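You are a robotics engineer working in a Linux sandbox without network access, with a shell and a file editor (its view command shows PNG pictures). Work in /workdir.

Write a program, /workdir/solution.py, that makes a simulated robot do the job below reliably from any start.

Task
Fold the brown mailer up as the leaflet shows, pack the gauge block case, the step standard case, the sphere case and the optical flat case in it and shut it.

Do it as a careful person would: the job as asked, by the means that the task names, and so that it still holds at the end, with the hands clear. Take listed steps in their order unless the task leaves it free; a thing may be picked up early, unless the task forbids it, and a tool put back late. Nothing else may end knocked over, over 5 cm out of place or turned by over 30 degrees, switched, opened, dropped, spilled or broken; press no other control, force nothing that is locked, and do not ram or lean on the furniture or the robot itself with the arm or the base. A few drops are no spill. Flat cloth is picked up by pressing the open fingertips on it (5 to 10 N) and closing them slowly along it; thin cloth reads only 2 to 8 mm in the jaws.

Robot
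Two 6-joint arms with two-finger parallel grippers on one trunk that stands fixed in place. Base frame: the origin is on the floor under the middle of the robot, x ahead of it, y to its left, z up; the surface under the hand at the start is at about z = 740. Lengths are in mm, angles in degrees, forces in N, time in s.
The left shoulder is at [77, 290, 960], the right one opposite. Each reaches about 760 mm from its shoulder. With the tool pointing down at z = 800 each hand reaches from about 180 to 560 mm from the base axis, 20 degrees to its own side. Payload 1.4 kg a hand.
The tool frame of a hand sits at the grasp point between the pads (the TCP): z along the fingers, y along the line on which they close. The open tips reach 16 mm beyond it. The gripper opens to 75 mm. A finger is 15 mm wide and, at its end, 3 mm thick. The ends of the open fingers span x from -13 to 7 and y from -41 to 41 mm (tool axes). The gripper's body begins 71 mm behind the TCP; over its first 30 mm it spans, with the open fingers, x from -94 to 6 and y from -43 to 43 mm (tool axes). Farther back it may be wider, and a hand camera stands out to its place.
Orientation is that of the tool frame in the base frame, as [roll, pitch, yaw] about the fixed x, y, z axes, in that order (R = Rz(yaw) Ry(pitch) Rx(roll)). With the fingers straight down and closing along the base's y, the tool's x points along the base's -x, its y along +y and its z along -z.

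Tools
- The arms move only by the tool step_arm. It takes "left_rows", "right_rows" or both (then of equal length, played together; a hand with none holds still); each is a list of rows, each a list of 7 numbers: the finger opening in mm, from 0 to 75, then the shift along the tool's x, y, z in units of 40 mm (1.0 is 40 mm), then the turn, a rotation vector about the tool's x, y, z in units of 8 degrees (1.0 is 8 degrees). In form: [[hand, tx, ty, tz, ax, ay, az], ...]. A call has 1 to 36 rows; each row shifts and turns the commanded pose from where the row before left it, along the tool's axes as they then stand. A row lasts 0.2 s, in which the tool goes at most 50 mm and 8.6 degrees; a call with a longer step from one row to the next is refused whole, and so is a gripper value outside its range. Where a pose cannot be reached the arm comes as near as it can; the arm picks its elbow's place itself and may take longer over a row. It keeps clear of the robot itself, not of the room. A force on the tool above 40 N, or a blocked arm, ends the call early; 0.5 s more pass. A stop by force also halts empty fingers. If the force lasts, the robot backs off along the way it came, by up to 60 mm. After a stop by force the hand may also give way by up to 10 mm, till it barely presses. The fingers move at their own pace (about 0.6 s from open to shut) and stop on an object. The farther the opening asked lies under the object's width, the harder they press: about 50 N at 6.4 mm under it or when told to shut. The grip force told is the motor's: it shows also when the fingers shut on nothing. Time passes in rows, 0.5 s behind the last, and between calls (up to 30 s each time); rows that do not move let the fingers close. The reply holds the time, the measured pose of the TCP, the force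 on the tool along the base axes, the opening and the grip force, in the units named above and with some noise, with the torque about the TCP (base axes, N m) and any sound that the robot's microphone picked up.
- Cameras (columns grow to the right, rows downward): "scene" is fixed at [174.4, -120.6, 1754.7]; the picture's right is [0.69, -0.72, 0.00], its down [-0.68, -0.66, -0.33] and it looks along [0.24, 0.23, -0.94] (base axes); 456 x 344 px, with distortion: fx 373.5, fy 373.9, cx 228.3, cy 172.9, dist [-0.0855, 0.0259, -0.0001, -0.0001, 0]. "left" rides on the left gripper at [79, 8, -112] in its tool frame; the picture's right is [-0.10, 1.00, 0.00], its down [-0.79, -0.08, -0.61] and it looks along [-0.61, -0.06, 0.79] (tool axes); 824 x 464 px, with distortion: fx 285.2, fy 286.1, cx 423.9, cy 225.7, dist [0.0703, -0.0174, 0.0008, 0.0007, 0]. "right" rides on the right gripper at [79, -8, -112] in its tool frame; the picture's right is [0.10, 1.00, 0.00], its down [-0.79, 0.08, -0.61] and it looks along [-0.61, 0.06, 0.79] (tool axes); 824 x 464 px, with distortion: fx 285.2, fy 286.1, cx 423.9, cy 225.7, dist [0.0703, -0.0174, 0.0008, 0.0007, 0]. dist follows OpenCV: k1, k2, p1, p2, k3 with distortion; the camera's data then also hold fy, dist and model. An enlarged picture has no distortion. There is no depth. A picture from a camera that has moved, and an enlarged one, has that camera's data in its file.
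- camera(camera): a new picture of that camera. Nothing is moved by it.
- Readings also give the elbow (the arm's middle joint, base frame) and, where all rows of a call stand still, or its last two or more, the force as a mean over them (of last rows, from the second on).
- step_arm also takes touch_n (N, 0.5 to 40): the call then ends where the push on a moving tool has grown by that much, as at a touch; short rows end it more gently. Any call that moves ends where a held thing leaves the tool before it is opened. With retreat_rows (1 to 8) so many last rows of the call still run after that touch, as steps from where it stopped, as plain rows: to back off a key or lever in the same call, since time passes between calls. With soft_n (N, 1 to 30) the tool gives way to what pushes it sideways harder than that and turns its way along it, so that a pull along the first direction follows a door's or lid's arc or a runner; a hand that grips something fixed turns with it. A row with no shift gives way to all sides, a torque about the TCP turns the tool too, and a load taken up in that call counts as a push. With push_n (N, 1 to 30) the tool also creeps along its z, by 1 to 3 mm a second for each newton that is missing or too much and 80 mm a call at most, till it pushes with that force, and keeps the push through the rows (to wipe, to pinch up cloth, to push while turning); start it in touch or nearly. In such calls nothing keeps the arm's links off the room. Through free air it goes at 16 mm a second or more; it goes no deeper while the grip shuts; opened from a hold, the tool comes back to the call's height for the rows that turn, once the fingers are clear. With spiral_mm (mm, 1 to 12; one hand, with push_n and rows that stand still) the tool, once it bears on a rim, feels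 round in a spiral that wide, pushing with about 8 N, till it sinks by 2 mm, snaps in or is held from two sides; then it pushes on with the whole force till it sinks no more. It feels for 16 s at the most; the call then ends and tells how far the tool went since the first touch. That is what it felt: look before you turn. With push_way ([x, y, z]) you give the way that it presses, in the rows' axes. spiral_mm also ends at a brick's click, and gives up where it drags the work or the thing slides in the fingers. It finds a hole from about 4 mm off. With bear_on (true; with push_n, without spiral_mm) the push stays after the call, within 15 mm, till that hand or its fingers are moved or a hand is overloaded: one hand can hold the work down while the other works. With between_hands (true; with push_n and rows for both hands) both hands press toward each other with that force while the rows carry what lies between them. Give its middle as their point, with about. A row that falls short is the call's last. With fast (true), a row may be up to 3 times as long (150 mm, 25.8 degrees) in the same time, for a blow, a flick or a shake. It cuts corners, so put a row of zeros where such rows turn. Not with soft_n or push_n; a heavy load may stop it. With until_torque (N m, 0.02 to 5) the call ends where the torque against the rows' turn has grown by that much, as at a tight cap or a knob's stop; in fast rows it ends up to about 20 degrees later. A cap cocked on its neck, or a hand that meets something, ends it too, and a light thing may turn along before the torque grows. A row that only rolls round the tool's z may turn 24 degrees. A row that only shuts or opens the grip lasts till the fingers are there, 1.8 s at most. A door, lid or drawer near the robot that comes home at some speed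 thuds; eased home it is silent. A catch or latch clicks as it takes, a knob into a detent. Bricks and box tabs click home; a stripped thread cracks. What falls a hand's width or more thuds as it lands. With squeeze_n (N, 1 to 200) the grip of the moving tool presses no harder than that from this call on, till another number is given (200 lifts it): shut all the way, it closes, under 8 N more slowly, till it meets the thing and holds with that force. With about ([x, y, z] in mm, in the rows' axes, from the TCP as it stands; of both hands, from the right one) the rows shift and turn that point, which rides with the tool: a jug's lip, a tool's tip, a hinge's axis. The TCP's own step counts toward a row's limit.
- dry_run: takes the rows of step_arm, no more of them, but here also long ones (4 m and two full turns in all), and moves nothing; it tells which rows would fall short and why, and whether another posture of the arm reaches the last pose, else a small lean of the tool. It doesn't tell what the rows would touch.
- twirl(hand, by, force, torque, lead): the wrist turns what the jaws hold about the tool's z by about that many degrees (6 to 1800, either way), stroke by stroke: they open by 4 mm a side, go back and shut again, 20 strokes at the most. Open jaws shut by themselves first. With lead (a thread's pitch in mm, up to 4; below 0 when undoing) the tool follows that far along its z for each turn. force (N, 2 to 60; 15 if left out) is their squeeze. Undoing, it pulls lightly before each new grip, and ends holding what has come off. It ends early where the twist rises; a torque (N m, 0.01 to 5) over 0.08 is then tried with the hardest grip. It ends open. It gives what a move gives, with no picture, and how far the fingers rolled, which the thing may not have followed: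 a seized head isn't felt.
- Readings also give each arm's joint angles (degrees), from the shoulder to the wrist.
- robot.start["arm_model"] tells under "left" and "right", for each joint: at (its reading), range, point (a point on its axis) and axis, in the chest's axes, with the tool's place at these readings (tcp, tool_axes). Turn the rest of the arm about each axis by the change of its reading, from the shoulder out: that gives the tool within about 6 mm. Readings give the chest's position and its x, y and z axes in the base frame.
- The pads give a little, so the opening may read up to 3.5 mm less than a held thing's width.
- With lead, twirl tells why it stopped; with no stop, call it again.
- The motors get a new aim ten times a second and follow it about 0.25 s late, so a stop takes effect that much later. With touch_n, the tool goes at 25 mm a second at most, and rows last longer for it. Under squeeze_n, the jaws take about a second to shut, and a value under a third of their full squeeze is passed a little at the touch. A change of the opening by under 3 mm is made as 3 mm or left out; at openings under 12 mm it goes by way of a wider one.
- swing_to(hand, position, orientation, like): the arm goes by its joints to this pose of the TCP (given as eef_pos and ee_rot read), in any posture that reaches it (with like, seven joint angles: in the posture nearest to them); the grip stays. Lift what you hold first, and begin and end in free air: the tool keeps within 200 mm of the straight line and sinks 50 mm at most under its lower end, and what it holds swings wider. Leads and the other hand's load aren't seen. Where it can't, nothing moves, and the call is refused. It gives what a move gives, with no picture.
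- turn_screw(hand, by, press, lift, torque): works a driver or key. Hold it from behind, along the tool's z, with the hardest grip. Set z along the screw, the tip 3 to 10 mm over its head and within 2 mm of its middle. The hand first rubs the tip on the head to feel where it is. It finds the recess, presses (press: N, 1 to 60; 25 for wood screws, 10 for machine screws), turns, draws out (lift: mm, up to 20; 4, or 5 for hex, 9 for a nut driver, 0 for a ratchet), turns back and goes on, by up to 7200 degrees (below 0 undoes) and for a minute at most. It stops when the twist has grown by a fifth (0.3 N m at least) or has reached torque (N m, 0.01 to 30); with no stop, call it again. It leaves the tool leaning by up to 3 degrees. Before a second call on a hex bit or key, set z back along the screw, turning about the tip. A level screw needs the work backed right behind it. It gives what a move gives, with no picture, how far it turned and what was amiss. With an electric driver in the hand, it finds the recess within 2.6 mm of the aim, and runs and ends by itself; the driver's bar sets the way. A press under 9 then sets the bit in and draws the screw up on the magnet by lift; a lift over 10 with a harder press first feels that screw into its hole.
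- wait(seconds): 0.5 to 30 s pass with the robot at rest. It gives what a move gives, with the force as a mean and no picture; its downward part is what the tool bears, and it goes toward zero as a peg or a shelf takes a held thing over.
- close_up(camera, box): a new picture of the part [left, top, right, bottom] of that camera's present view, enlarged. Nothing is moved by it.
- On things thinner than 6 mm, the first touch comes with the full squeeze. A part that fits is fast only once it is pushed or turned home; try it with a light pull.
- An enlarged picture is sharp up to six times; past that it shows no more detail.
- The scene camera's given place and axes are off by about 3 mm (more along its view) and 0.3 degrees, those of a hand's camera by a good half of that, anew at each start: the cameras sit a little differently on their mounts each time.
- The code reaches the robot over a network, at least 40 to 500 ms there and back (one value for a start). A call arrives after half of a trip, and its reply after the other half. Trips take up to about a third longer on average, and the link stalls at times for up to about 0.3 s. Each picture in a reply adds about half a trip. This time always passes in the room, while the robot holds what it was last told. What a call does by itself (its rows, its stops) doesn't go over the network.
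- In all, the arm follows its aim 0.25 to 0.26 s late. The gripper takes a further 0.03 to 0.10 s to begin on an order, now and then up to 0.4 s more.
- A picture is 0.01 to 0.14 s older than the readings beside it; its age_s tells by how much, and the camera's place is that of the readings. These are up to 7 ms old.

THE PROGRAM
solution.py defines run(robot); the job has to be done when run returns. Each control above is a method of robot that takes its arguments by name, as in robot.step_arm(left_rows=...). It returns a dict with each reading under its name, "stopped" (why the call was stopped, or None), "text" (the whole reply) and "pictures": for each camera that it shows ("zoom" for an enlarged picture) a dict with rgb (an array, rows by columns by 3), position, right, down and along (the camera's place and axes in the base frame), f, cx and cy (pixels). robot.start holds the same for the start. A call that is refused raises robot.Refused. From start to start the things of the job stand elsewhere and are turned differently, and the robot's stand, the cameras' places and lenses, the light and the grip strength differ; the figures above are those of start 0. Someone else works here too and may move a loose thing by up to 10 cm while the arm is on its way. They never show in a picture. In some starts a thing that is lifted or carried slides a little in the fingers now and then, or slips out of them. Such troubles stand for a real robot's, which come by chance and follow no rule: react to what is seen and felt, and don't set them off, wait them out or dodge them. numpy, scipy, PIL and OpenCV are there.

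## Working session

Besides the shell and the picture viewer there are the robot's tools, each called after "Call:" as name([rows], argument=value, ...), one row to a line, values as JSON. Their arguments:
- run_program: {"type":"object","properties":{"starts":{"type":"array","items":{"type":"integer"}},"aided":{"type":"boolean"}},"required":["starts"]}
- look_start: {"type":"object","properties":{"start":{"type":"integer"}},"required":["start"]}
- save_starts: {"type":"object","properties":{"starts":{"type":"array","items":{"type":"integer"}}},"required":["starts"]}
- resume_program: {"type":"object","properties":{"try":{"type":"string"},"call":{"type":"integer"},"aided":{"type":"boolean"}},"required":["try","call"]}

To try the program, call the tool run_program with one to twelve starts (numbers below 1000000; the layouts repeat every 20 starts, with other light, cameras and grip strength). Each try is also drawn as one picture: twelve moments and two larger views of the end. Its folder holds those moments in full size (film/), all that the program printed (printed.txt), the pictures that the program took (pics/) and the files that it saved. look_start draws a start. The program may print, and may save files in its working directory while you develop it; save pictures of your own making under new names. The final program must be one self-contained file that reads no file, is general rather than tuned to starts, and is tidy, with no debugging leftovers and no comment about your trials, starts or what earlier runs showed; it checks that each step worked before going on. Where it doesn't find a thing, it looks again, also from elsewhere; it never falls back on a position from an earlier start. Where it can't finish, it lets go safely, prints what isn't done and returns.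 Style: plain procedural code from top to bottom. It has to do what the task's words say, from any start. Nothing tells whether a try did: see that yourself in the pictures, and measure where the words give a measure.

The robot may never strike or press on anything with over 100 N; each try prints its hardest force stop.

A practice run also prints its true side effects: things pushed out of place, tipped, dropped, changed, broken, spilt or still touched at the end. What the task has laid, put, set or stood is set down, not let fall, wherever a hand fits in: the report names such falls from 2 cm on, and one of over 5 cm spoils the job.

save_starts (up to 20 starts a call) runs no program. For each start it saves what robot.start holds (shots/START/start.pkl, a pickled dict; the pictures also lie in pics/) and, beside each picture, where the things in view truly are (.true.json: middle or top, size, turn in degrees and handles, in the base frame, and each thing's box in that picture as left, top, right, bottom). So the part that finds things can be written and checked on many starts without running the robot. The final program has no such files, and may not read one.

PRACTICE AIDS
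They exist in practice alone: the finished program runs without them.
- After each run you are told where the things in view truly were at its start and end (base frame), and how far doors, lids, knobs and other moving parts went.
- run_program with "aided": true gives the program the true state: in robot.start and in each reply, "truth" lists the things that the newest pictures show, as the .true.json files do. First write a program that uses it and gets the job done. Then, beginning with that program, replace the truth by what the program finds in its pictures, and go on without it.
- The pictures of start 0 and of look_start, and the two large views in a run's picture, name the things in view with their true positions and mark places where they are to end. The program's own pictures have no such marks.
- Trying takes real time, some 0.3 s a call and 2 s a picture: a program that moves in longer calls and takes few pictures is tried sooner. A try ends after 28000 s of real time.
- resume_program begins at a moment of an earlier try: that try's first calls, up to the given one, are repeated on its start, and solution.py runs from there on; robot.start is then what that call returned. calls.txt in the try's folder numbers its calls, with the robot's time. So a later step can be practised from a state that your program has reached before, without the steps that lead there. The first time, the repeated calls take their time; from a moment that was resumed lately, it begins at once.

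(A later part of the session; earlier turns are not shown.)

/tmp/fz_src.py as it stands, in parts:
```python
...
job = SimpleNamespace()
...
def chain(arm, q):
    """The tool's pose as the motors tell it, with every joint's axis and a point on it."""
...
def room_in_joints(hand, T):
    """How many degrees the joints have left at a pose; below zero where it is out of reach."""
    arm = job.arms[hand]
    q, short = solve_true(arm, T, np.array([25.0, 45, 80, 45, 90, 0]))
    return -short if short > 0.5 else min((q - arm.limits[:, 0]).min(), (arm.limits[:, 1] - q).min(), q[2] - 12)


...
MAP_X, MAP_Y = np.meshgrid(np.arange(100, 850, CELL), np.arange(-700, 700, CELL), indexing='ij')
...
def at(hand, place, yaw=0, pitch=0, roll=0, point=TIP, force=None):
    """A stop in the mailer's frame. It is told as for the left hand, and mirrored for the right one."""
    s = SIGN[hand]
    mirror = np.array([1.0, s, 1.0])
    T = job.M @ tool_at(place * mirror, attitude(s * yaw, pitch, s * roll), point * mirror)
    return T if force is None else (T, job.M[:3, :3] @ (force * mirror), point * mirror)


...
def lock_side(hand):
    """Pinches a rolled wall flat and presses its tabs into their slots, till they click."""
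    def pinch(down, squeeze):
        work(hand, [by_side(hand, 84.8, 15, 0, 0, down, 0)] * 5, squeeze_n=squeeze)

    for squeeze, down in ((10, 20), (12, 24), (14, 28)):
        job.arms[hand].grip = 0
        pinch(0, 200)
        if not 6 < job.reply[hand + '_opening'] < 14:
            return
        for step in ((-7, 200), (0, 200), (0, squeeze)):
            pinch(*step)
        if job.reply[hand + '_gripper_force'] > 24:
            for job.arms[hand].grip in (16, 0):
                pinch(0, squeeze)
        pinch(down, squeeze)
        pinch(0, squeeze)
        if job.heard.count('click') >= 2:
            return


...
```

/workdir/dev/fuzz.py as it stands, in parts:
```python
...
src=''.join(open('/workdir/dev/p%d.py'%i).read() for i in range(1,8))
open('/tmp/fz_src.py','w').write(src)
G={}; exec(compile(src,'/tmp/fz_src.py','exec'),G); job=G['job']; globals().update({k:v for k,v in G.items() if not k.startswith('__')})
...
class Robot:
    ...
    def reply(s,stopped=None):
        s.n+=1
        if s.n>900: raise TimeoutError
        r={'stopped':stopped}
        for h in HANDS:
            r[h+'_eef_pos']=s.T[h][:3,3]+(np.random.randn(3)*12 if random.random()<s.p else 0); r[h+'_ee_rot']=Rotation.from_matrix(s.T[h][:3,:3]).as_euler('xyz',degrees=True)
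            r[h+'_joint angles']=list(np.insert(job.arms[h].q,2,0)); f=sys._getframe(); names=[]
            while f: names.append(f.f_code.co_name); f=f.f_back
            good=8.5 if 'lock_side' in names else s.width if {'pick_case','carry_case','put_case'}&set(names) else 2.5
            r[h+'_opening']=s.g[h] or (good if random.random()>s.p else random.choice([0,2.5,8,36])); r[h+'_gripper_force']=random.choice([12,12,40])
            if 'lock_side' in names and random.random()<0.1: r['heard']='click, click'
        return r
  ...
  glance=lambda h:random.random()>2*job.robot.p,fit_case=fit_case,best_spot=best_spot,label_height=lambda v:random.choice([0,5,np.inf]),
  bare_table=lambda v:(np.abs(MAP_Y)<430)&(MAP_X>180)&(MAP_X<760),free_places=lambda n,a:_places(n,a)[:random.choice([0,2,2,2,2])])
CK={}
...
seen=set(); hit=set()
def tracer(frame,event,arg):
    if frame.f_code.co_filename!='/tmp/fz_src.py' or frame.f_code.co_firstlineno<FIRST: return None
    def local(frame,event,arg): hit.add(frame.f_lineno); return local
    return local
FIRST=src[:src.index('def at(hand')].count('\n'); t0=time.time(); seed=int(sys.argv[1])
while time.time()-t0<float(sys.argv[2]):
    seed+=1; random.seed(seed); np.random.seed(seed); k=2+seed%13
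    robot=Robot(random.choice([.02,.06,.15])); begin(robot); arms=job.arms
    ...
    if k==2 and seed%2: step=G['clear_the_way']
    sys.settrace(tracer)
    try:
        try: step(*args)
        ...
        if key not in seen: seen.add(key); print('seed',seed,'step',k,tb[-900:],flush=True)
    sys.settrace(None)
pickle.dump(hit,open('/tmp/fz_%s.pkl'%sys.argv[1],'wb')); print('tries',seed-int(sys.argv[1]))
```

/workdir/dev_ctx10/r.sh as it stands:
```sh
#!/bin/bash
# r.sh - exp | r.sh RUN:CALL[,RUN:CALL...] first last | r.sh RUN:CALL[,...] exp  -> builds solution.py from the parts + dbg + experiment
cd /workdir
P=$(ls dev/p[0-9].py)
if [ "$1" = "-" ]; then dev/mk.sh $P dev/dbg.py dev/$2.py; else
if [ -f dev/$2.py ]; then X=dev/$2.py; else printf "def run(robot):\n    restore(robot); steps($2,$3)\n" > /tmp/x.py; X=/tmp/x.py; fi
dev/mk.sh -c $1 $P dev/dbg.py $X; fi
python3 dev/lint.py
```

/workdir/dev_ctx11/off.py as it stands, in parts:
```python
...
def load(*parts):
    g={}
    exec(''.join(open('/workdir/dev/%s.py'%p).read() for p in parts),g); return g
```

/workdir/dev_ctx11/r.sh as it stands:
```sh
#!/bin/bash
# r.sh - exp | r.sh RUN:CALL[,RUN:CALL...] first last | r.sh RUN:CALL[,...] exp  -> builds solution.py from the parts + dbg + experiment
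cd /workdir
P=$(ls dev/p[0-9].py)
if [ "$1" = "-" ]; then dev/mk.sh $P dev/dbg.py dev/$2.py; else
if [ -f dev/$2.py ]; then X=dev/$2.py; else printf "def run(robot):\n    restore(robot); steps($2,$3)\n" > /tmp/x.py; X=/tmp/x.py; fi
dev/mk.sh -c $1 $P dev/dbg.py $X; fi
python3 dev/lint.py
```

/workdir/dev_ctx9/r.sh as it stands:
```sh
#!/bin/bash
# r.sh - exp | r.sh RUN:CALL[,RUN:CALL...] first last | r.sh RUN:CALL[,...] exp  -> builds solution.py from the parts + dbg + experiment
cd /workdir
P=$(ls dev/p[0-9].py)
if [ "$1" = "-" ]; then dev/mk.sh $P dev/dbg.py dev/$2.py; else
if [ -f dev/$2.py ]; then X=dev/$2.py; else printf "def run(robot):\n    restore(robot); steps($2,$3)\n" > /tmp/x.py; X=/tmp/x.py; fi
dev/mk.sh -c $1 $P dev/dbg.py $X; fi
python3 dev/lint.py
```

```bash
cd /workdir; python3 --version; python3 - <<'EOF'
def sub(path, old, new):
    s=open(path).read()
    assert s.count(old)==1, (path, old, s.count(old))
    open(path,'w').write(s.replace(old,new))
sub('dev/p4.py','''    for squeeze, down in ((10, 20), (12, 24), (14, 28)):
        job.arms[hand].grip = 0
''','''    arm = job.arms[hand]
    for squeeze, down in ((10, 20), (12, 24), (14, 28)):
        arm.grip = 0
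''')
sub('dev/p4.py',"for job.arms[hand].grip in (16, 0):","for arm.grip in (16, job.reply[hand + '_opening'] - 1):")
s=open('dev/fuzz.py').read()
a=s.index('def tracer'); b=s.index("FIRST=")
s=s[:a]+'''M_=sys.monitoring; M_.use_tool_id(1,'c')
def line(code,n):
    if code.co_filename=='/tmp/fz_src.py': hit.add(n)
    return M_.DISABLE
M_.register_callback(1,M_.events.LINE,line); M_.set_events(1,M_.events.LINE)
'''+s[b:]
s=s.replace("    sys.settrace(tracer)\n","").replace("    sys.settrace(None)\n","")
open('dev/fuzz.py','w').write(s)
EOF
cat > dev/cover.py <<'EOF'
import pickle,glob,dis,types
src=open('/tmp/fz_src.py').read(); L=src.splitlines(); hit=set()
for f in glob.glob('/tmp/fz_*.pkl'): hit|=pickle.load(open(f,'rb'))
lines=set()
def walk(c,top):
    if not top: lines.update(l for _,_,l in c.co_lines() if l and l!=c.co_firstlineno)
    for k in c.co_consts:
        if isinstance(k,types.CodeType): walk(k,False)
walk(compile(src,'x','exec'),True); first=src[:src.index('def at(hand')].count('\n')
for l in sorted(lines-hit):
    if l>first: print(l,L[l-1][:130])
EOF
rm /tmp/fz_*.pkl; (OMP_NUM_THREADS=1 timeout 400 python3 dev/fuzz.py 2000 240 > /tmp/fz0.txt 2>&1 &) ; OMP_NUM_THREADS=1 timeout 400 python3 dev/fuzz.py 3000 240; sleep 15; cat /tmp/fz0.txt; python3 dev/cover.py
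```

```text
Python 3.13.15
tries 21
/tmp/fz_src.py:1383: RuntimeWarning: overflow encountered in multiply
  job.clearance = cv2.distanceTransform(1 - things, cv2.DIST_L2, 5) * CELL
tries 33
984     if apart(job.M, goal)[0] > 25 + slack:
985         raise Unfinished('the mailer does not slide')
1242         return False
1362     found = [(T, fit) for view in views for T, fit in spot_case(view, name)
1363              if fit > 0.6 and all(apart(T, wrong)[0] > 20 for wrong in job.mistaken.get(name, []))]
1364     support = [sum(fit - 0.55 for other, fit in found if apart(other, T)[0] < 15) + own / 2 for T, own in found]
1365     return found[np.argmax(support)][0] if found and max(support) > 0.48 else None
1398         raise Unfinished(f'the {name} was not found')
1558                     place = goal @ turn_about_up(turned)
1559                     total = cost + effort + strain(name, place, hand, yaw, pitch)
1560                     if total < best[0]:
1561                         best = (total, (hand, yaw, pitch), place)
1569             find_case(name)
1574         hand, held = grip[0], pick_case(name, *grip)
1575         if held is not None and carry_case(hand, [shifted(job.arms[hand].aim, 36 * UP)]) and put_case(name, hand, held, goal, 36):
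1576             return
1577         find_case(name)
1578     raise Unfinished(f'the {name} could not be moved aside')
1583         find_case(name)
1594     survey()
1604     survey()
1649     raise Unfinished(f'the {name} could not be packed')
1712     frame = panel_frames({'back': 89, 'lid': lid, 'tuck': tuck})[panel]
1713     return at(hand, carry(frame, place), -90, 45, roll, (5, finger * job.arms[hand].grip / 2, 16), force)
1718     frames = panel_frames({'back': 89, 'lid': lid, 'tuck': tuck})
1719     levers = [carry(frames['tuck'], place) - carry(frames[name], (*PANELS[name][1], THICK / 2)) for name in ('lid', 'tuck')]
1720     back, up = np.linalg.solve([(-w, u) for u, _, w in levers], moments)
1721     return np.array([back, 0, up])
1744     arm, rest, extra = job.arms[hand], angle_of('tuck'), np.zeros(3)
1746     def pinched(lid, tuck, along=248):
1747         return on_lid(hand, lid, tuck, 'tuck', (along, 0, 1.5), lid + tuck, 0)
1749     def pressed(tuck, roll, moment):
1750         place = (248, 0, 1.5 * (arm.grip == 0))
1751         return on_lid(hand, -6, tuck, 'tuck', place, roll, 1, tuck_force(-6, tuck, place, (-moment / 5, moment)))
1753     arm.grip = 50
1754     travel({hand: ready(hand)})
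1755     move({hand: [pinched(lid_angle(), rest, along) for along in (300, 248)]})
1756     set_grip(hand, 0, squeeze_n=200)
1757     if not pinches(hand):
1758         return
1759     work(hand, [*[pinched(-tuck / 14, tuck) for tuck in (20, 40, 60, 75) if tuck > rest], pressed(85, 79, 140)], 12)
1760     job.angles['tuck'] = 60
1761     for tuck, roll, arm.grip in ((94, 76, 13), (104, 73, 20), (112, 71, 24), (118, 70, 28)):
1762         if not steer(hand, [pressed(tuck, roll, 150)], extra):
1763             return
1764     job.robot.wait(seconds=10)
1765     work(hand, [pressed(100, 68, 80), pressed(78, 64, 20)], 12)
1775             crease_tuck('right')
1786     arm, extra, lid_rest, tuck_rest = job.arms[hand], np.zeros(3), max(0, lid_angle()), angle_of('tuck')
1788     def astride(lid, tuck):
1789         moments = 150 * np.clip(((lid - lid_rest) / 18, (tuck - tuck_rest + 14) / (140 - tuck_rest)), (-0.5, 0), 1)
1790         place, roll = (249, -20, 0), max(lid - 30, np.interp(tuck, (45, 100), (5, -14)))
1791         return on_lid(hand, lid, tuck, 'tuck', place, roll, -1, tuck_force(lid, tuck, place, moments))
1793     def on_top(lid, roll, force):
1794         return on_lid(hand, lid, 0, 'lid', (185, -20, 0), roll, 1, np.array([0, 0, -force]))
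1796     arm.grip, low = 52, min(lid_rest, 42)
1797     first = astride(lid_rest, tuck_rest - 25)[0]
1798     move({hand: [ready(hand), beside(first, 130 * SIGN[hand], 25), shifted(first, 25 * UP), first]})
1799     bent = steer(hand, [astride(lid_rest, tuck_rest), astride(low, max(88, tuck_rest + 8)), astride(low + 1, 99)], extra)
1800     arm.grip = 36
1801     if bent and steer(hand, [astride(low + 3, 103), astride(low + 9, 110),
1802                              *[astride(lid, 114) for lid in (20, 33, 46, 58, 68) if lid > low + 9]], extra):
1803         for lid, roll, arm.grip in ((72, 26, 42), (77, 8, 60), (88, 0, 64)):
1804             steer(hand, [on_top(lid, roll, 2.5)], extra)
1805         work(hand, on_top(90, 0, 8))
1806         job.robot.wait(seconds=10)
1807         job.angles.update(lid=90, tuck=88)
1808         work(hand, [on_top(90, 0, 0), on_top(80, 0, 0)])
1813     def spot(w, force=None):
1814         return at(hand, (-30, 0, w), -60, 20, 0, HEEL, force)
1816     job.arms[hand].grip = 0
1817     move({hand: [spot(150), spot(100)]})
1818     move({hand: [spot(58, (0, 0, -f)) for f in (2, 12)]}, step=6)
1819     job.robot.wait(seconds=10)
1820     job.angles.update(lid=90, tuck=88)
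1821     lift(hand)
1826     top, sights = np.stack(np.meshgrid(np.arange(-46, 47), np.arange(-72, 73), 57.5), -1)[:, :, 0], []
1827     for view in views:
1828         white = sample(view.bare.astype(np.float32), to_pixels(view.picture, carry(invert(view.C) @ job.M, top)))
1829         if white.mean() < 0.3:
1830             return np.inf
1831         _, v, w = carry(invert(job.M), view.C[:3, 3])
1832         sights.append((np.average(top[..., 1], weights=white), v / (w - 57.5)))
1833     across, slant = np.subtract(*sights)
1834     return -across / slant
1840             press_lid('left')
1847                 lower_lid('left')
1852             return
1859     clear_the_way()
1860     bring_to(WALL_PLACES['back'][0])
1861     find_blank(known=True)
1896     begin(robot)
1897     for number, (_, step, *arguments) in enumerate(STEPS):
1898         try:
1899             step(*arguments)
1900         except (Unfinished, robot.Refused) as trouble:
1901             print(f'Stopped: {trouble}. Not done:', ', '.join(name for name, *_ in STEPS[number:]))
1902             let_go()
1903             return
1904     print('The mailer is folded, packed and shut.')/tmp/fz_src.py:1383: RuntimeWarning: overflow encountered in multiply
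  job.clearance = cv2.distanceTransform(1 - things, cv2.DIST_L2, 5) * CELL
```

```bash
cd /workdir; python3 - <<'EOF'
s=open('dev/fuzz.py').read()
s=s.replace("r[h+'_eef_pos']=s.T[h][:3,3]+","a=job.arms[h]; T=chain(a,a.q+a.flex)[0] if not stopped else s.T[h]\n            r[h+'_eef_pos']=T[:3,3]+").replace("Rotation.from_matrix(s.T[h][:3,:3])","Rotation.from_matrix(T[:3,:3])")
s=s.replace("k=2+seed%13","k=random.choice(eval(sys.argv[3]))").replace("(np.abs(MAP_Y)<430)&(MAP_X>180)&(MAP_X<760)","(np.abs(MAP_Y)<430)&(MAP_X>180)&(MAP_X<760)&(np.hypot(MAP_X-680,MAP_Y)>40)")
open('dev/fuzz.py','w').write(s)
s=open('dev/p7.py').read()
s=s.replace("except (Unfinished, robot.Refused) as trouble:","except Exception as trouble:")
open('dev/p7.py','w').write(s)
EOF
OMP_NUM_THREADS=1 nohup nice python3 dev/fuzz.py 4000 900 "[13,14,14,14,12,2]" > /tmp/fz1.txt 2>&1 &
cd /workdir; dev/r.sh - all
```

```text
built 2018 lines
```

Call:
run_program(starts=[7,12,19,1,3,14,18,6,20,22,24,25], aided=true)

```text
start 7: the program ran to its end; ended at 1481 s after 770 calls; force stops 0; side effects: none; picture: runs/082_start7/film.png
truly, at the start (base frame, mm): brown mailer middle [309.0, 15.0, 741.0], turned -68.0 degrees; gauge block case middle [275.0, 268.0, 750.0], turned -159.0 degrees; brown mailer inside top [312.0, 16.0, 743.0], turned -68.0 degrees; step standard case middle [410.0, 301.0, 749.0], turned -40.0 degrees; sphere case middle [494.0, -179.0, 752.0], turned 74.0 degrees; optical flat case middle [297.0, -245.0, 749.0], turned 89.0 degrees; brown mailer left back ear middle [343.0, 146.0, 741.0], turned to 0.0 degrees (shut 90.0, open 0.0); brown mailer right front ear middle [274.0, -117.0, 741.0], turned to -0.0 degrees (shut 90.0, open 0.0);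 brown mailer right outer wall middle [353.0, -94.0, 741.0], turned to -0.0 degrees (shut 90.0, open 0.0); brown mailer right wall top middle [365.0, -124.0, 741.0], turned to 0.0 degrees (shut 90.0, open 0.0); brown mailer left lid wing middle [424.0, 168.0, 741.0], turned to 0.0 degrees (shut 90.0, open 0.0); brown mailer right inner wall middle [377.0, -153.0, 741.0], turned to 0.0 degrees (shut 90.0, open 0.0); brown mailer left outer wall middle [264.0, 124.0, 741.0], turned to -0.0 degrees (shut 90.0, open 0.0); brown mailer left wall top middle [252.0, 153.0, 741.0], turned to 0.0 degrees (shut 90.0, open 0.0); brown mailer back wall middle [386.0, 46.0, 741.0], turned to -0.0 degrees (shut 90.0, open 0.0); brown mailer left inner wall middle [240.0, 183.0, 741.0], turned to 0.0 degrees (shut 90.0, open 0.0)
truly, at the end (base frame, mm): brown mailer right wall top middle [402.0, -97.0, 800.0], turned to 81.8 degrees (shut 90.0, open 0.0); brown mailer left wall top middle [409.0, 73.0, 800.0], turned to 84.2 degrees (shut 90.0, open 0.0); brown mailer right outer wall middle [402.0, -100.0, 771.0], turned to 89.6 degrees (shut 90.0, open 0.0); brown mailer left outer wall middle [409.0, 76.0, 771.0], turned to 89.5 degrees (shut 90.0, open 0.0); brown mailer right lid wing middle [403.0, -88.0, 776.0], turned to 92.9 degrees (shut 90.0, open 0.0); brown mailer right inner wall middle [403.0, -93.0, 772.0], turned to 97.4 degrees (shut 90.0, open 0.0); brown mailer left lid wing middle [409.0, 65.0, 776.0], turned to 89.0 degrees (shut 90.0, open 0.0); brown mailer left inner wall middle [409.0, 69.0, 772.0], turned to 95.0 degrees (shut 90.0, open 0.0); brown mailer lid middle [406.0, -12.0, 797.0], turned to 91.2 degrees (shut 90.0, open 0.0); brown mailer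 front wall middle [351.0, -10.0, 770.0], turned to 89.2 degrees (shut 90.0, open 0.0); brown mailer tuck flap middle [354.0, -10.0, 769.0], turned to 88.3 degrees (shut 90.0, open 0.0); brown mailer back wall middle [459.0, -14.0, 771.0], turned to 91.2 degrees (shut 90.0, open 0.0); probe hood middle [435.0, -470.0, 772.0], turned -90.0 degrees; red stop ring middle [345.0, -470.0, 750.0], turned -90.0 degrees; leaflet middle [701.0, 23.0, 873.0], turned -89.0 degrees
truly, parts that move: brown mailer left back ear turns from 90 (shut) to 0 (open) degrees: 0 at the start, -10.6 to 149.2 on the way, 89.5 at the end; brown mailer right front ear turns from 90 (shut) to 0 (open) degrees: -0 at the start, -7.4 to 153.9 on the way, 89.5 at the end; brown mailer right outer wall turns from 90 (shut) to 0 (open) degrees: -0 at the start, -0 to 91.3 on the way, 89.6 at the end; brown mailer right wall top turns from 90 (shut) to 0 (open) degrees: 0 at the start, -0.3 to 102.5 on the way, 81.8 at the end; brown mailer left lid wing turns from 90 (shut) to 0 (open) degrees: 0 at the start, 0 to 147.3 on the way, 89 at the end; brown mailer right inner wall turns from 90 (shut) to 0 (open) degrees: 0 at the start, -3.1 to 111.7 on the way, 97.4 at the end; brown mailer left outer wall turns from 90 (shut) to 0 (open) degrees: -0 at the start, -0 to 90.4 on the way, 89.5 at the end; brown mailer left wall top turns from 90 (shut) to 0 (open) degrees: 0 at the start, -0.2 to 109.2 on the way, 84.2 at the end
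 STOPPED 456 stopped in row 2 (right hand): the held thing left the tool; the commanded pose is now the measured one
DONE 0@0 1@44 2@183 3@234 4@287 5@354 6@402 7@473 8@554 9@579 10@603 11@630 12@656 13@707 14@735

start 12: the program ran to its end; ended at 436 s after 317 calls; force stops 0; side effects: none; picture: runs/082_start12/film.png
truly, at the start (base frame, mm): brown mailer middle [326.0, -17.0, 741.0], turned -67.0 degrees; gauge block case middle [500.0, 249.0, 750.0], turned 48.0 degrees; brown mailer inside top [330.0, -15.0, 743.0], turned -67.0 degrees; step standard case middle [277.0, 364.0, 749.0], turned 145.0 degrees; sphere case middle [554.0, -237.0, 752.0], turned -16.0 degrees; optical flat case middle [434.0, -262.0, 749.0], turned 52.0 degrees; brown mailer left wall top middle [268.0, 121.0, 741.0], turned to 0.0 degrees (shut 90.0, open 0.0); brown mailer left outer wall middle [281.0, 92.0, 741.0], turned to -0.0 degrees (shut 90.0, open 0.0); brown mailer left back ear middle [360.0, 115.0, 741.0], turned to 0.0 degrees (shut 90.0, open 0.0); brown mailer left inner wall middle [256.0, 151.0, 741.0], turned to 0.0 degrees (shut 90.0, open 0.0); brown mailer left front ear middle [209.0, 52.0, 741.0], turned to -0.0 degrees (shut 90.0, open 0.0); brown mailer left lid wing middle [441.0, 137.0, 741.0], turned to 0.0 degrees (shut 90.0, open 0.0); brown mailer back wall middle [403.0, 15.0, 741.0], turned to -0.0 degrees (shut 90.0, open 0.0); brown mailer front wall middle [250.0, -49.0, 741.0], turned to 0.0 degrees (shut 90.0, open 0.0); brown mailer right front ear middle [293.0, -149.0, 741.0], turned to -0.0 degrees (shut 90.0, open 0.0); brown mailer lid middle [478.0, 47.0, 741.0], turned to -0.0 degrees (shut 90.0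, open 0.0)
truly, at the end (base frame, mm): brown mailer middle [337.0, -27.0, 742.0], turned -87.0 degrees; gauge block case middle [500.0, 249.0, 750.0], turned 48.0 degrees; brown mailer inside top [341.0, -27.0, 743.0], turned -87.0 degrees; sphere case middle [554.0, -237.0, 752.0], turned -16.0 degrees; optical flat case middle [530.0, -308.0, 749.0], turned 90.0 degrees; brown mailer right back ear middle [426.0, -131.0, 742.0], turned to 0.0 degrees (shut 90.0, open 0.0); brown mailer right lid wing middle [508.0, -115.0, 742.0], turned to 0.0 degrees (shut 90.0, open 0.0); brown mailer left lid wing middle [496.0, 81.0, 742.0], turned to 0.0 degrees (shut 90.0, open 0.0); brown mailer left back ear middle [412.0, 86.0, 742.0], turned to 0.0 degrees (shut 90.0, open 0.0); brown mailer right inner wall middle [348.0, -209.0, 742.0], turned to 0.1 degrees (shut 90.0, open 0.0); brown mailer right wall top middle [347.0, -177.0, 742.0], turned to -0.1 degrees (shut 90.0, open 0.0); brown mailer right outer wall middle [345.0, -145.0, 742.0], turned to 0.0 degrees (shut 90.0, open 0.0); brown mailer left inner wall middle [326.0, 154.0, 741.0], turned to 0.2 degrees (shut 90.0, open 0.0); brown mailer left wall top middle [328.0, 122.0, 742.0], turned to -0.2 degrees (shut 90.0, open 0.0); brown mailer left outer wall middle [330.0, 90.0, 742.0], turned to 0.0 degrees (shut 90.0, open 0.0); brown mailer back wall middle [420.0, -22.0, 742.0], turned to -0.0 degrees (shut 90.0, open 0.0)
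truly, parts that move: brown mailer left wall top turns from 90 (shut) to 0 (open) degrees: 0 at the start, -0.3 to 0 on the way, -0.2 at the end; brown mailer left outer wall turns from 90 (shut) to 0 (open) degrees: -0 at the start, -0 to -0 on the way, 0 at the end; brown mailer left back ear turns from 90 (shut) to 0 (open) degrees: 0 at the start, 0 to 0 on the way, 0 at the end; brown mailer left inner wall turns from 90 (shut) to 0 (open) degrees: 0 at the start, 0 to 0.3 on the way, 0.2 at the end; brown mailer left front ear turns from 90 (shut) to 0 (open) degrees: -0 at the start, -0 to -0 on the way, 0 at the end; brown mailer left lid wing turns from 90 (shut) to 0 (open) degrees: 0 at the start, 0 to 0 on the way, 0 at the end; brown mailer back wall turns from 90 (shut) to 0 (open) degrees: -0 at the start, -0 to -0 on the way, -0 at the end; brown mailer front wall turns from 90 (shut) to 0 (open) degrees: 0 at the start, 0 to 0.1 on the way, 0.1 at the end
FAILED 317 the step standard case could not be moved aside 0@0 1@46 2@136

start 19: the program ran to its end; ended at 1325 s after 749 calls; force stops 0; side effects: none; picture: runs/082_start19/film.png
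truly, at the start (base frame, mm): brown mailer middle [413.0, -35.0, 741.0], turned -73.0 degrees; gauge block case middle [338.0, 291.0, 750.0], turned -151.0 degrees; brown mailer inside top [417.0, -33.0, 743.0], turned -73.0 degrees; step standard case middle [512.0, 287.0, 749.0], turned 95.0 degrees; sphere case middle [336.0, -367.0, 752.0], turned 172.0 degrees; optical flat case middle [591.0, -293.0, 749.0], turned -133.0 degrees; brown mailer right front ear middle [366.0, -162.0, 741.0], turned to -0.0 degrees (shut 90.0, open 0.0); brown mailer left inner wall middle [361.0, 139.0, 741.0], turned to 0.0 degrees (shut 90.0, open 0.0); brown mailer left wall top middle [371.0, 109.0, 741.0], turned to 0.0 degrees (shut 90.0, open 0.0); brown mailer left front ear middle [304.0, 46.0, 741.0], turned to -0.0 degrees (shut 90.0, open 0.0); brown mailer left outer wall middle [380.0, 78.0, 741.0], turned to -0.0 degrees (shut 90.0, open 0.0); brown mailer right wall top middle [456.0, -178.0, 741.0], turned to 0.0 degrees (shut 90.0, open 0.0); brown mailer right outer wall middle [447.0, -147.0, 741.0], turned to -0.0 degrees (shut 90.0, open 0.0); brown mailer right inner wall middle [465.0, -209.0, 741.0], turned to 0.0 degrees (shut 90.0, open 0.0); brown mailer front wall middle [334.0, -58.0, 741.0], turned to 0.0 degrees (shut 90.0, open 0.0); brown mailer left back ear middle [461.0, 93.0, 741.0], turned to 0.0 degrees (shut 90.0, open 0.0)
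truly, at the end (base frame, mm): brown mailer left wall top middle [404.0, 69.0, 800.0], turned to 87.2 degrees (shut 90.0, open 0.0); brown mailer right wall top middle [404.0, -101.0, 800.0], turned to 89.0 degrees (shut 90.0, open 0.0); brown mailer left outer wall middle [404.0, 73.0, 771.0], turned to 89.5 degrees (shut 90.0, open 0.0); brown mailer right outer wall middle [404.0, -104.0, 771.0], turned to 89.6 degrees (shut 90.0, open 0.0); brown mailer left lid wing middle [405.0, 60.0, 776.0], turned to 93.1 degrees (shut 90.0, open 0.0); brown mailer left inner wall middle [404.0, 66.0, 771.0], turned to 92.0 degrees (shut 90.0, open 0.0); brown mailer right lid wing middle [405.0, -91.0, 776.0], turned to 94.3 degrees (shut 90.0, open 0.0); brown mailer right inner wall middle [404.0, -98.0, 771.0], turned to 91.3 degrees (shut 90.0, open 0.0); brown mailer lid middle [405.0, -16.0, 797.0], turned to 91.0 degrees (shut 90.0, open 0.0); brown mailer tuck flap middle [353.0, -16.0, 770.0], turned to 88.5 degrees (shut 90.0, open 0.0); brown mailer front wall middle [350.0, -16.0, 770.0], turned to 89.2 degrees (shut 90.0, open 0.0); brown mailer back wall middle [458.0, -16.0, 771.0], turned to 91.2 degrees (shut 90.0, open 0.0); blue lens middle [365.0, -470.0, 750.0], turned -90.0 degrees; red stop ring middle [445.0, -470.0, 750.0], turned -90.0 degrees; probe hood middle [535.0, -470.0, 772.0], turned -90.0 degrees
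truly, parts that move: brown mailer right front ear turns from 90 (shut) to 0 (open) degrees: -0 at the start, -7.5 to 154.9 on the way, 89.5 at the end; brown mailer left inner wall turns from 90 (shut) to 0 (open) degrees: 0 at the start, -9.3 to 110.5 on the way, 92 at the end; brown mailer left wall top turns from 90 (shut) to 0 (open) degrees: 0 at the start, -0.2 to 108.8 on the way, 87.2 at the end; brown mailer left front ear turns from 90 (shut) to 0 (open) degrees: -0 at the start, -9.3 to 153 on the way, 89.5 at the end; brown mailer left outer wall turns from 90 (shut) to 0 (open) degrees: -0 at the start, -0 to 90.4 on the way, 89.5 at the end; brown mailer right wall top turns from 90 (shut) to 0 (open) degrees: 0 at the start, -0.3 to 101.4 on the way, 89 at the end; brown mailer right outer wall turns from 90 (shut) to 0 (open) degrees: -0 at the start, -0.1 to 91.4 on the way, 89.6 at the end; brown mailer right inner wall turns from 90 (shut) to 0 (open) degrees: 0 at the start, -11.4 to 111.5 on the way, 91.3 at the end
 STOPPED 388 stopped in row 1 (right hand): the held thing left the tool; the commanded pose is now the measured one
 STOPPED 411 stopped in row 3 (right hand): the held thing left the tool; the commanded pose is now the measured one
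 STOPPED 550 stopped in row 8 (left hand): the held thing left the tool; the commanded pose is now the measured one
DONE 0@0 1@52 2@122 3@195 4@238 5@303 6@351 7@435 8@489 9@514 10@541 11@590 12@619 13@681 14@706

start 1: the program ran to its end; ended at 1415 s after 807 calls; force stops 0; side effects: none; picture: runs/082_start1/film.png
truly, at the start (base frame, mm): brown mailer middle [343.0, 46.0, 741.0], turned -88.0 degrees; gauge block case middle [347.0, 321.0, 750.0], turned 68.0 degrees; brown mailer inside top [347.0, 46.0, 743.0], turned -88.0 degrees; step standard case middle [446.0, 356.0, 749.0], turned -26.0 degrees; sphere case middle [340.0, -231.0, 752.0], turned -42.0 degrees; optical flat case middle [547.0, -231.0, 749.0], turned 130.0 degrees; brown mailer right wall top middle [349.0, -103.0, 741.0], turned to 0.0 degrees (shut 90.0, open 0.0); brown mailer left inner wall middle [336.0, 228.0, 741.0], turned to 0.0 degrees (shut 90.0, open 0.0); brown mailer right inner wall middle [350.0, -135.0, 741.0], turned to 0.0 degrees (shut 90.0, open 0.0); brown mailer right outer wall middle [348.0, -71.0, 741.0], turned to -0.0 degrees (shut 90.0, open 0.0); brown mailer left wall top middle [338.0, 196.0, 741.0], turned to 0.0 degrees (shut 90.0, open 0.0); brown mailer right front ear middle [266.0, -65.0, 741.0], turned to -0.0 degrees (shut 90.0, open 0.0); brown mailer left outer wall middle [339.0, 164.0, 741.0], turned to -0.0 degrees (shut 90.0, open 0.0); brown mailer left back ear middle [421.0, 158.0, 741.0], turned to 0.0 degrees (shut 90.0, open 0.0); brown mailer right back ear middle [429.0, -59.0, 741.0], turned to 0.0 degrees (shut 90.0, open 0.0); brown mailer left front ear middle [258.0, 152.0, 741.0], turned to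 -0.0 degrees (shut 90.0, open 0.0)
truly, at the end (base frame, mm): brown mailer right wall top middle [410.0, -89.0, 800.0], turned to 85.4 degrees (shut 90.0, open 0.0); brown mailer left wall top middle [410.0, 82.0, 799.0], turned to 90.9 degrees (shut 90.0, open 0.0); brown mailer left outer wall middle [410.0, 85.0, 771.0], turned to 89.5 degrees (shut 90.0, open 0.0); brown mailer right outer wall middle [410.0, -92.0, 771.0], turned to 89.6 degrees (shut 90.0, open 0.0); brown mailer left lid wing middle [411.0, 73.0, 776.0], turned to 91.9 degrees (shut 90.0, open 0.0); brown mailer right lid wing middle [411.0, -80.0, 776.0], turned to 92.1 degrees (shut 90.0, open 0.0); brown mailer right inner wall middle [410.0, -86.0, 772.0], turned to 94.9 degrees (shut 90.0, open 0.0); brown mailer left inner wall middle [410.0, 78.0, 771.0], turned to 88.5 degrees (shut 90.0, open 0.0); brown mailer lid middle [411.0, -4.0, 797.0], turned to 91.2 degrees (shut 90.0, open 0.0); brown mailer front wall middle [356.0, -4.0, 770.0], turned to 89.2 degrees (shut 90.0, open 0.0); brown mailer tuck flap middle [359.0, -4.0, 769.0], turned to 88.3 degrees (shut 90.0, open 0.0); brown mailer back wall middle [464.0, -4.0, 771.0], turned to 91.2 degrees (shut 90.0, open 0.0); red stop ring middle [395.0, -470.0, 750.0], turned -90.0 degrees; probe hood middle [485.0, -470.0, 772.0], turned -90.0 degrees; leaflet middle [746.0, 10.0, 873.0], turned -90.0 degrees
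truly, parts that move: brown mailer right wall top turns from 90 (shut) to 0 (open) degrees: 0 at the start, -0.2 to 110.2 on the way, 85.4 at the end; brown mailer left inner wall turns from 90 (shut) to 0 (open) degrees: 0 at the start, -7.1 to 110.5 on the way, 88.5 at the end; brown mailer right inner wall turns from 90 (shut) to 0 (open) degrees: 0 at the start, -2.9 to 110.2 on the way, 94.9 at the end; brown mailer right outer wall turns from 90 (shut) to 0 (open) degrees: -0 at the start, -0 to 90.8 on the way, 89.6 at the end; brown mailer left wall top turns from 90 (shut) to 0 (open) degrees: 0 at the start, -0.2 to 103.9 on the way, 90.9 at the end; brown mailer right front ear turns from 90 (shut) to 0 (open) degrees: -0 at the start, -6.2 to 148.3 on the way, 89.5 at the end; brown mailer left outer wall turns from 90 (shut) to 0 (open) degrees: -0 at the start, -0 to 90.4 on the way, 89.5 at the end; brown mailer left back ear turns from 90 (shut) to 0 (open) degrees: 0 at the start, -10.8 to 148.9 on the way, 89.5 at the end
DONE 0@0 1@48 2@150 3@239 4@283 5@363 6@411 7@477 8@557 9@603 10@625 11@649 12@674 13@736 14@763

start 3: the program ran to its end; ended at 430 s after 253 calls; force stops 0; side effects: none; picture: runs/082_start3/film.png
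truly, at the start (base frame, mm): brown mailer middle [445.0, 115.0, 741.0], turned -96.0 degrees; gauge block case middle [659.0, 395.0, 750.0], turned -16.0 degrees; brown mailer inside top [449.0, 115.0, 743.0], turned -96.0 degrees; step standard case middle [413.0, 425.0, 749.0], turned -99.0 degrees; sphere case middle [526.0, -109.0, 752.0], turned -178.0 degrees; optical flat case middle [415.0, -254.0, 749.0], turned -116.0 degrees; brown mailer right front ear middle [353.0, 16.0, 741.0], turned to -0.0 degrees (shut 90.0, open 0.0); brown mailer left front ear middle [376.0, 232.0, 741.0], turned to -0.0 degrees (shut 90.0, open 0.0); brown mailer right inner wall middle [426.0, -66.0, 741.0], turned to 0.0 degrees (shut 90.0, open 0.0); brown mailer right wall top middle [429.0, -34.0, 741.0], turned to 0.0 degrees (shut 90.0, open 0.0); brown mailer right outer wall middle [433.0, -2.0, 741.0], turned to -0.0 degrees (shut 90.0, open 0.0); brown mailer front wall middle [363.0, 124.0, 741.0], turned to 0.0 degrees (shut 90.0, open 0.0); brown mailer left outer wall middle [458.0, 232.0, 741.0], turned to -0.0 degrees (shut 90.0, open 0.0); brown mailer left wall top middle [461.0, 264.0, 741.0], turned to 0.0 degrees (shut 90.0, open 0.0); brown mailer left inner wall middle [465.0, 296.0, 741.0], turned to 0.0 degrees (shut 90.0, open 0.0); brown mailer right back ear middle [515.0, -2.0, 741.0], turned to 0.0 degrees (shut 90.0, open 0.0)
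truly, at the end (base frame, mm): brown mailer middle [340.0, -19.0, 742.0], turned -88.0 degrees; gauge block case middle [531.0, 222.0, 750.0], turned -90.0 degrees; brown mailer inside top [344.0, -19.0, 743.0], turned -88.0 degrees; step standard case middle [413.0, 425.0, 749.0], turned -99.0 degrees; sphere case middle [543.0, -220.0, 752.0], turned 90.0 degrees; optical flat case middle [597.0, -219.0, 749.0], turned -90.0 degrees; brown mailer right inner wall middle [347.0, -200.0, 742.0], turned to 0.2 degrees (shut 90.0, open 0.0); blue lens middle [415.0, -370.0, 750.0], turned -90.0 degrees; brown mailer left inner wall middle [333.0, 163.0, 741.0], turned to 0.1 degrees (shut 90.0, open 0.0); brown mailer right wall top middle [346.0, -169.0, 742.0], turned to -0.2 degrees (shut 90.0, open 0.0); brown mailer left wall top middle [334.0, 131.0, 742.0], turned to -0.1 degrees (shut 90.0, open 0.0); scratched gold lens middle [395.0, -450.0, 750.0], turned -90.0 degrees; brown mailer right front ear middle [263.0, -131.0, 742.0], turned to 0.1 degrees (shut 90.0, open 0.0); brown mailer right outer wall middle [345.0, -136.0, 742.0], turned to 0.0 degrees (shut 90.0, open 0.0); brown mailer left outer wall middle [335.0, 98.0, 742.0], turned to 0.0 degrees (shut 90.0, open 0.0); red stop ring middle [495.0, -370.0, 750.0], turned -90.0 degrees
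truly, parts that move: brown mailer right front ear turns from 90 (shut) to 0 (open) degrees: -0 at the start, -0 to 0.1 on the way, 0.1 at the end; brown mailer left front ear turns from 90 (shut) to 0 (open) degrees: -0 at the start, -0 to 0.1 on the way, 0.1 at the end; brown mailer right inner wall turns from 90 (shut) to 0 (open) degrees: 0 at the start, 0 to 0.2 on the way, 0.2 at the end; brown mailer right wall top turns from 90 (shut) to 0 (open) degrees: 0 at the start, -0.2 to 0 on the way, -0.2 at the end; brown mailer right outer wall turns from 90 (shut) to 0 (open) degrees: -0 at the start, -0 to -0 on the way, 0 at the end; brown mailer front wall turns from 90 (shut) to 0 (open) degrees: 0 at the start, 0 to 0.1 on the way, 0.1 at the end; brown mailer left outer wall turns from 90 (shut) to 0 (open) degrees: -0 at the start, -0 to -0 on the way, 0 at the end; brown mailer left wall top turns from 90 (shut) to 0 (open) degrees: 0 at the start, -0.2 to 0 on the way, -0.1 at the end
FAILED 253 the optical flat case was not found 0@0 1@50 2@184

start 14: the program ran to its end; ended at 1798 s after 895 calls; force stops 0; side effects: none; picture: runs/082_start14/film.png
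truly, at the start (base frame, mm): brown mailer middle [460.0, 93.0, 741.0], turned -114.0 degrees; gauge block case middle [487.0, 339.0, 750.0], turned -145.0 degrees; brown mailer inside top [464.0, 91.0, 743.0], turned -114.0 degrees; step standard case middle [396.0, 322.0, 749.0], turned 56.0 degrees; sphere case middle [484.0, -133.0, 752.0], turned -13.0 degrees; optical flat case middle [408.0, -203.0, 749.0], turned -7.0 degrees; brown mailer right front ear middle [341.0, 27.0, 741.0], turned to -0.0 degrees (shut 90.0, open 0.0); brown mailer right inner wall middle [385.0, -73.0, 741.0], turned to 0.0 degrees (shut 90.0, open 0.0); brown mailer right wall top middle [398.0, -44.0, 741.0], turned to 0.0 degrees (shut 90.0, open 0.0); brown mailer right outer wall middle [412.0, -14.0, 741.0], turned to -0.0 degrees (shut 90.0, open 0.0); brown mailer left front ear middle [430.0, 225.0, 741.0], turned to -0.0 degrees (shut 90.0, open 0.0); brown mailer front wall middle [385.0, 127.0, 741.0], turned to 0.0 degrees (shut 90.0, open 0.0); brown mailer left outer wall middle [508.0, 200.0, 741.0], turned to -0.0 degrees (shut 90.0, open 0.0); brown mailer right back ear middle [490.0, -40.0, 741.0], turned to 0.0 degrees (shut 90.0, open 0.0); brown mailer left wall top middle [522.0, 229.0, 741.0], turned to 0.0 degrees (shut 90.0, open 0.0); brown mailer left inner wall middle [535.0, 258.0, 741.0], turned to 0.0 degrees (shut 90.0, open 0.0)
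truly, at the end (base frame, mm): brown mailer middle [470.0, 24.0, 741.0], turned -89.0 degrees; gauge block case middle [439.0, 56.0, 753.0], turned -91.0 degrees; brown mailer inside top [474.0, 24.0, 743.0], turned -89.0 degrees; step standard case middle [495.0, 53.0, 752.0], turned 88.0 degrees; optical flat case middle [442.0, -11.0, 752.0], turned -89.0 degrees; brown mailer left lid wing middle [466.0, 100.0, 814.0], turned to 91.7 degrees (shut 90.0, open 0.0); brown mailer left wall top middle [468.0, 109.0, 800.0], turned to 82.6 degrees (shut 90.0, open 0.0); brown mailer tuck flap middle [415.0, 23.0, 852.0], turned to 60.5 degrees (shut 90.0, open 0.0); brown mailer left outer wall middle [468.0, 112.0, 771.0], turned to 89.6 degrees (shut 90.0, open 0.0); brown mailer left inner wall middle [468.0, 105.0, 772.0], turned to 96.6 degrees (shut 90.0, open 0.0); brown mailer right lid wing middle [469.0, -52.0, 814.0], turned to 94.6 degrees (shut 90.0, open 0.0); brown mailer right wall top middle [471.0, -62.0, 799.0], turned to 94.0 degrees (shut 90.0, open 0.0); brown mailer lid middle [481.0, 24.0, 831.0], turned to 52.0 degrees (shut 90.0, open 0.0); brown mailer right outer wall middle [471.0, -65.0, 771.0], turned to 89.6 degrees (shut 90.0, open 0.0); brown mailer front wall middle [416.0, 23.0, 770.0], turned to 90.8 degrees (shut 90.0, open 0.0); blue lens middle [415.0, -420.0, 750.0], turned -90.0 degrees
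truly, parts that move: brown mailer right front ear turns from 90 (shut) to 0 (open) degrees: -0 at the start, -7.1 to 152.2 on the way, 89.5 at the end; brown mailer right inner wall turns from 90 (shut) to 0 (open) degrees: 0 at the start, -9.7 to 114.7 on the way, 85.3 at the end; brown mailer right wall top turns from 90 (shut) to 0 (open) degrees: 0 at the start, -0.4 to 107.9 on the way, 94 at the end; brown mailer right outer wall turns from 90 (shut) to 0 (open) degrees: -0 at the start, -0.1 to 90.8 on the way, 89.6 at the end; brown mailer left front ear turns from 90 (shut) to 0 (open) degrees: -0 at the start, -9.9 to 152.4 on the way, 89.5 at the end; brown mailer front wall turns from 90 (shut) to 0 (open) degrees: 0 at the start, 0 to 138.3 on the way, 90.8 at the end; brown mailer left outer wall turns from 90 (shut) to 0 (open) degrees: -0 at the start, -0 to 90.4 on the way, 89.6 at the end; brown mailer right back ear turns from 90 (shut) to 0 (open) degrees: 0 at the start, -1.1 to 148.2 on the way, 89.5 at the end
 STOPPED 493 stopped in row 2 (right hand): the held thing left the tool; the commanded pose is now the measured one
FAILED 895 the mailer does not slide 0@0 1@46 2@211 3@283 4@326 5@392 6@440 7@511 8@564 9@593 10@619 11@646 12@669 13@729 14@754

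start 18: the program ran to its end; ended at 1434 s after 784 calls; force stops 0; side effects: none; picture: runs/082_start18/film.png
truly, at the start (base frame, mm): brown mailer middle [391.0, 29.0, 741.0], turned -125.0 degrees; gauge block case middle [359.0, 322.0, 750.0], turned -27.0 degrees; brown mailer inside top [394.0, 27.0, 743.0], turned -125.0 degrees; step standard case middle [520.0, 373.0, 749.0], turned 106.0 degrees; sphere case middle [363.0, -320.0, 752.0], turned 50.0 degrees; optical flat case middle [338.0, -235.0, 749.0], turned -96.0 degrees; brown mailer right wall top middle [304.0, -93.0, 741.0], turned to 0.0 degrees (shut 90.0, open 0.0); brown mailer right inner wall middle [285.0, -119.0, 741.0], turned to 0.0 degrees (shut 90.0, open 0.0); brown mailer right outer wall middle [322.0, -66.0, 741.0], turned to -0.0 degrees (shut 90.0, open 0.0); brown mailer right back ear middle [394.0, -106.0, 741.0], turned to 0.0 degrees (shut 90.0, open 0.0); brown mailer right front ear middle [261.0, -12.0, 741.0], turned to -0.0 degrees (shut 90.0, open 0.0); brown mailer right lid wing middle [468.0, -146.0, 741.0], turned to 0.0 degrees (shut 90.0, open 0.0); brown mailer back wall middle [458.0, -19.0, 741.0], turned to -0.0 degrees (shut 90.0, open 0.0); brown mailer front wall middle [323.0, 77.0, 741.0], turned to 0.0 degrees (shut 90.0, open 0.0); brown mailer left front ear middle [387.0, 165.0, 741.0], turned to -0.0 degrees (shut 90.0, open 0.0); brown mailer lid middle [524.0, -66.0, 741.0], turned to -0.0 degrees (shut 90.0, open 0.0)
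truly, at the end (base frame, mm): brown mailer right wall top middle [421.0, -98.0, 799.0], turned to 94.8 degrees (shut 90.0, open 0.0); brown mailer left wall top middle [419.0, 73.0, 800.0], turned to 81.7 degrees (shut 90.0, open 0.0); brown mailer right outer wall middle [421.0, -101.0, 771.0], turned to 89.5 degrees (shut 90.0, open 0.0); brown mailer left outer wall middle [419.0, 76.0, 771.0], turned to 89.6 degrees (shut 90.0, open 0.0); brown mailer right lid wing middle [422.0, -89.0, 776.0], turned to 91.4 degrees (shut 90.0, open 0.0); brown mailer right inner wall middle [421.0, -94.0, 770.0], turned to 84.4 degrees (shut 90.0, open 0.0); brown mailer left lid wing middle [420.0, 64.0, 776.0], turned to 89.9 degrees (shut 90.0, open 0.0); brown mailer left inner wall middle [419.0, 69.0, 772.0], turned to 97.5 degrees (shut 90.0, open 0.0); brown mailer lid middle [421.0, -13.0, 797.0], turned to 91.5 degrees (shut 90.0, open 0.0); brown mailer front wall middle [366.0, -13.0, 770.0], turned to 89.4 degrees (shut 90.0, open 0.0); brown mailer tuck flap middle [369.0, -13.0, 769.0], turned to 88.1 degrees (shut 90.0, open 0.0); brown mailer back wall middle [473.0, -12.0, 771.0], turned to 91.1 degrees (shut 90.0, open 0.0); probe hood middle [485.0, -470.0, 772.0], turned -90.0 degrees; red stop ring middle [395.0, -470.0, 750.0], turned -90.0 degrees; leaflet middle [741.0, 14.0, 873.0], turned -90.0 degrees
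truly, parts that move: brown mailer right wall top turns from 90 (shut) to 0 (open) degrees: 0 at the start, -0.4 to 102.9 on the way, 94.8 at the end; brown mailer right inner wall turns from 90 (shut) to 0 (open) degrees: 0 at the start, -6.1 to 110.9 on the way, 84.4 at the end; brown mailer right outer wall turns from 90 (shut) to 0 (open) degrees: -0 at the start, -0.1 to 90.9 on the way, 89.5 at the end; brown mailer right back ear turns from 90 (shut) to 0 (open) degrees: 0 at the start, -1.1 to 150.6 on the way, 89.5 at the end; brown mailer right front ear turns from 90 (shut) to 0 (open) degrees: -0 at the start, -6.8 to 151.7 on the way, 89.5 at the end; brown mailer right lid wing turns from 90 (shut) to 0 (open) degrees: 0 at the start, 0 to 153.2 on the way, 91.4 at the end; brown mailer back wall turns from 90 (shut) to 0 (open) degrees: -0 at the start, -0 to 139.4 on the way, 91.1 at the end; brown mailer front wall turns from 90 (shut) to 0 (open) degrees: 0 at the start, 0 to 138.2 on the way, 89.4 at the end
 STOPPED 454 stopped in row 2 (right hand): the held thing left the tool; the commanded pose is now the measured one
 STOPPED 758 stopped in row 3 (left hand): the held thing left the tool; the commanded pose is now the measured one
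DONE 0@0 1@54 2@157 3@228 4@272 5@341 6@400 7@472 8@528 9@574 10@599 11@628 12@655 13@710 14@737

start 6: the program ran to its end; ended at 1703 s after 816 calls; force stops 0; side effects: none; picture: runs/082_start6/film.png
truly, at the start (base frame, mm): brown mailer middle [351.0, 21.0, 741.0], turned -91.0 degrees; gauge block case middle [381.0, 365.0, 750.0], turned 48.0 degrees; brown mailer inside top [355.0, 21.0, 743.0], turned -91.0 degrees; step standard case middle [498.0, 205.0, 749.0], turned 1.0 degrees; sphere case middle [339.0, -367.0, 752.0], turned -59.0 degrees; optical flat case middle [455.0, -236.0, 749.0], turned 98.0 degrees; brown mailer left front ear middle [271.0, 130.0, 741.0], turned to -0.0 degrees (shut 90.0, open 0.0); brown mailer left outer wall middle [352.0, 138.0, 741.0], turned to -0.0 degrees (shut 90.0, open 0.0); brown mailer left wall top middle [353.0, 171.0, 741.0], turned to 0.0 degrees (shut 90.0, open 0.0); brown mailer front wall middle [269.0, 21.0, 741.0], turned to 0.0 degrees (shut 90.0, open 0.0); brown mailer left inner wall middle [353.0, 202.0, 741.0], turned to 0.0 degrees (shut 90.0, open 0.0); brown mailer left back ear middle [434.0, 129.0, 741.0], turned to 0.0 degrees (shut 90.0, open 0.0); brown mailer right wall top middle [350.0, -129.0, 741.0], turned to 0.0 degrees (shut 90.0, open 0.0); brown mailer right outer wall middle [350.0, -97.0, 741.0], turned to -0.0 degrees (shut 90.0, open 0.0); brown mailer right inner wall middle [350.0, -161.0, 741.0], turned to 0.0 degrees (shut 90.0, open 0.0); brown mailer right front ear middle [269.0, -87.0, 741.0], turned to -0.0 degrees (shut 90.0, open 0.0)
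truly, at the end (base frame, mm): brown mailer right wall top middle [403.0, -98.0, 800.0], turned to 86.2 degrees (shut 90.0, open 0.0); brown mailer left wall top middle [411.0, 72.0, 800.0], turned to 84.0 degrees (shut 90.0, open 0.0); brown mailer right outer wall middle [403.0, -102.0, 771.0], turned to 89.5 degrees (shut 90.0, open 0.0); brown mailer left outer wall middle [411.0, 75.0, 771.0], turned to 89.6 degrees (shut 90.0, open 0.0); brown mailer left inner wall middle [411.0, 68.0, 772.0], turned to 95.4 degrees (shut 90.0, open 0.0); brown mailer left lid wing middle [411.0, 62.0, 776.0], turned to 94.1 degrees (shut 90.0, open 0.0); brown mailer right inner wall middle [403.0, -95.0, 771.0], turned to 93.1 degrees (shut 90.0, open 0.0); brown mailer right lid wing middle [405.0, -88.0, 776.0], turned to 96.0 degrees (shut 90.0, open 0.0); brown mailer lid middle [408.0, -13.0, 797.0], turned to 91.5 degrees (shut 90.0, open 0.0); brown mailer front wall middle [353.0, -11.0, 770.0], turned to 89.4 degrees (shut 90.0, open 0.0); brown mailer tuck flap middle [356.0, -11.0, 769.0], turned to 88.1 degrees (shut 90.0, open 0.0); brown mailer back wall middle [460.0, -16.0, 771.0], turned to 91.1 degrees (shut 90.0, open 0.0); red stop ring middle [395.0, -470.0, 750.0], turned -90.0 degrees; probe hood middle [485.0, -470.0, 772.0], turned -90.0 degrees; blue lens middle [315.0, -470.0, 750.0], turned -90.0 degrees; leaflet middle [747.0, -7.0, 873.0], turned -90.0 degrees
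truly, parts that move: brown mailer left front ear turns from 90 (shut) to 0 (open) degrees: -0 at the start, -8.3 to 151.1 on the way, 89.5 at the end; brown mailer left outer wall turns from 90 (shut) to 0 (open) degrees: -0 at the start, -0 to 90.4 on the way, 89.6 at the end; brown mailer left wall top turns from 90 (shut) to 0 (open) degrees: 0 at the start, -0.2 to 108.4 on the way, 84 at the end; brown mailer front wall turns from 90 (shut) to 0 (open) degrees: 0 at the start, 0 to 138.2 on the way, 89.4 at the end; brown mailer left inner wall turns from 90 (shut) to 0 (open) degrees: 0 at the start, -4.9 to 110.1 on the way, 95.4 at the end; brown mailer left back ear turns from 90 (shut) to 0 (open) degrees: 0 at the start, -11.1 to 147.7 on the way, 89.5 at the end; brown mailer right wall top turns from 90 (shut) to 0 (open) degrees: 0 at the start, -0.3 to 102.1 on the way, 86.2 at the end; brown mailer right outer wall turns from 90 (shut) to 0 (open) degrees: -0 at the start, -0 to 91.1 on the way, 89.5 at the end
DONE 0@0 1@50 2@130 3@247 4@294 5@358 6@419 7@497 8@548 9@572 10@598 11@624 12@650 13@714 14@767

start 20: the program ran to its end; ended at 1445 s after 792 calls; force stops 0; side effects: none; picture: runs/082_start20/film.png
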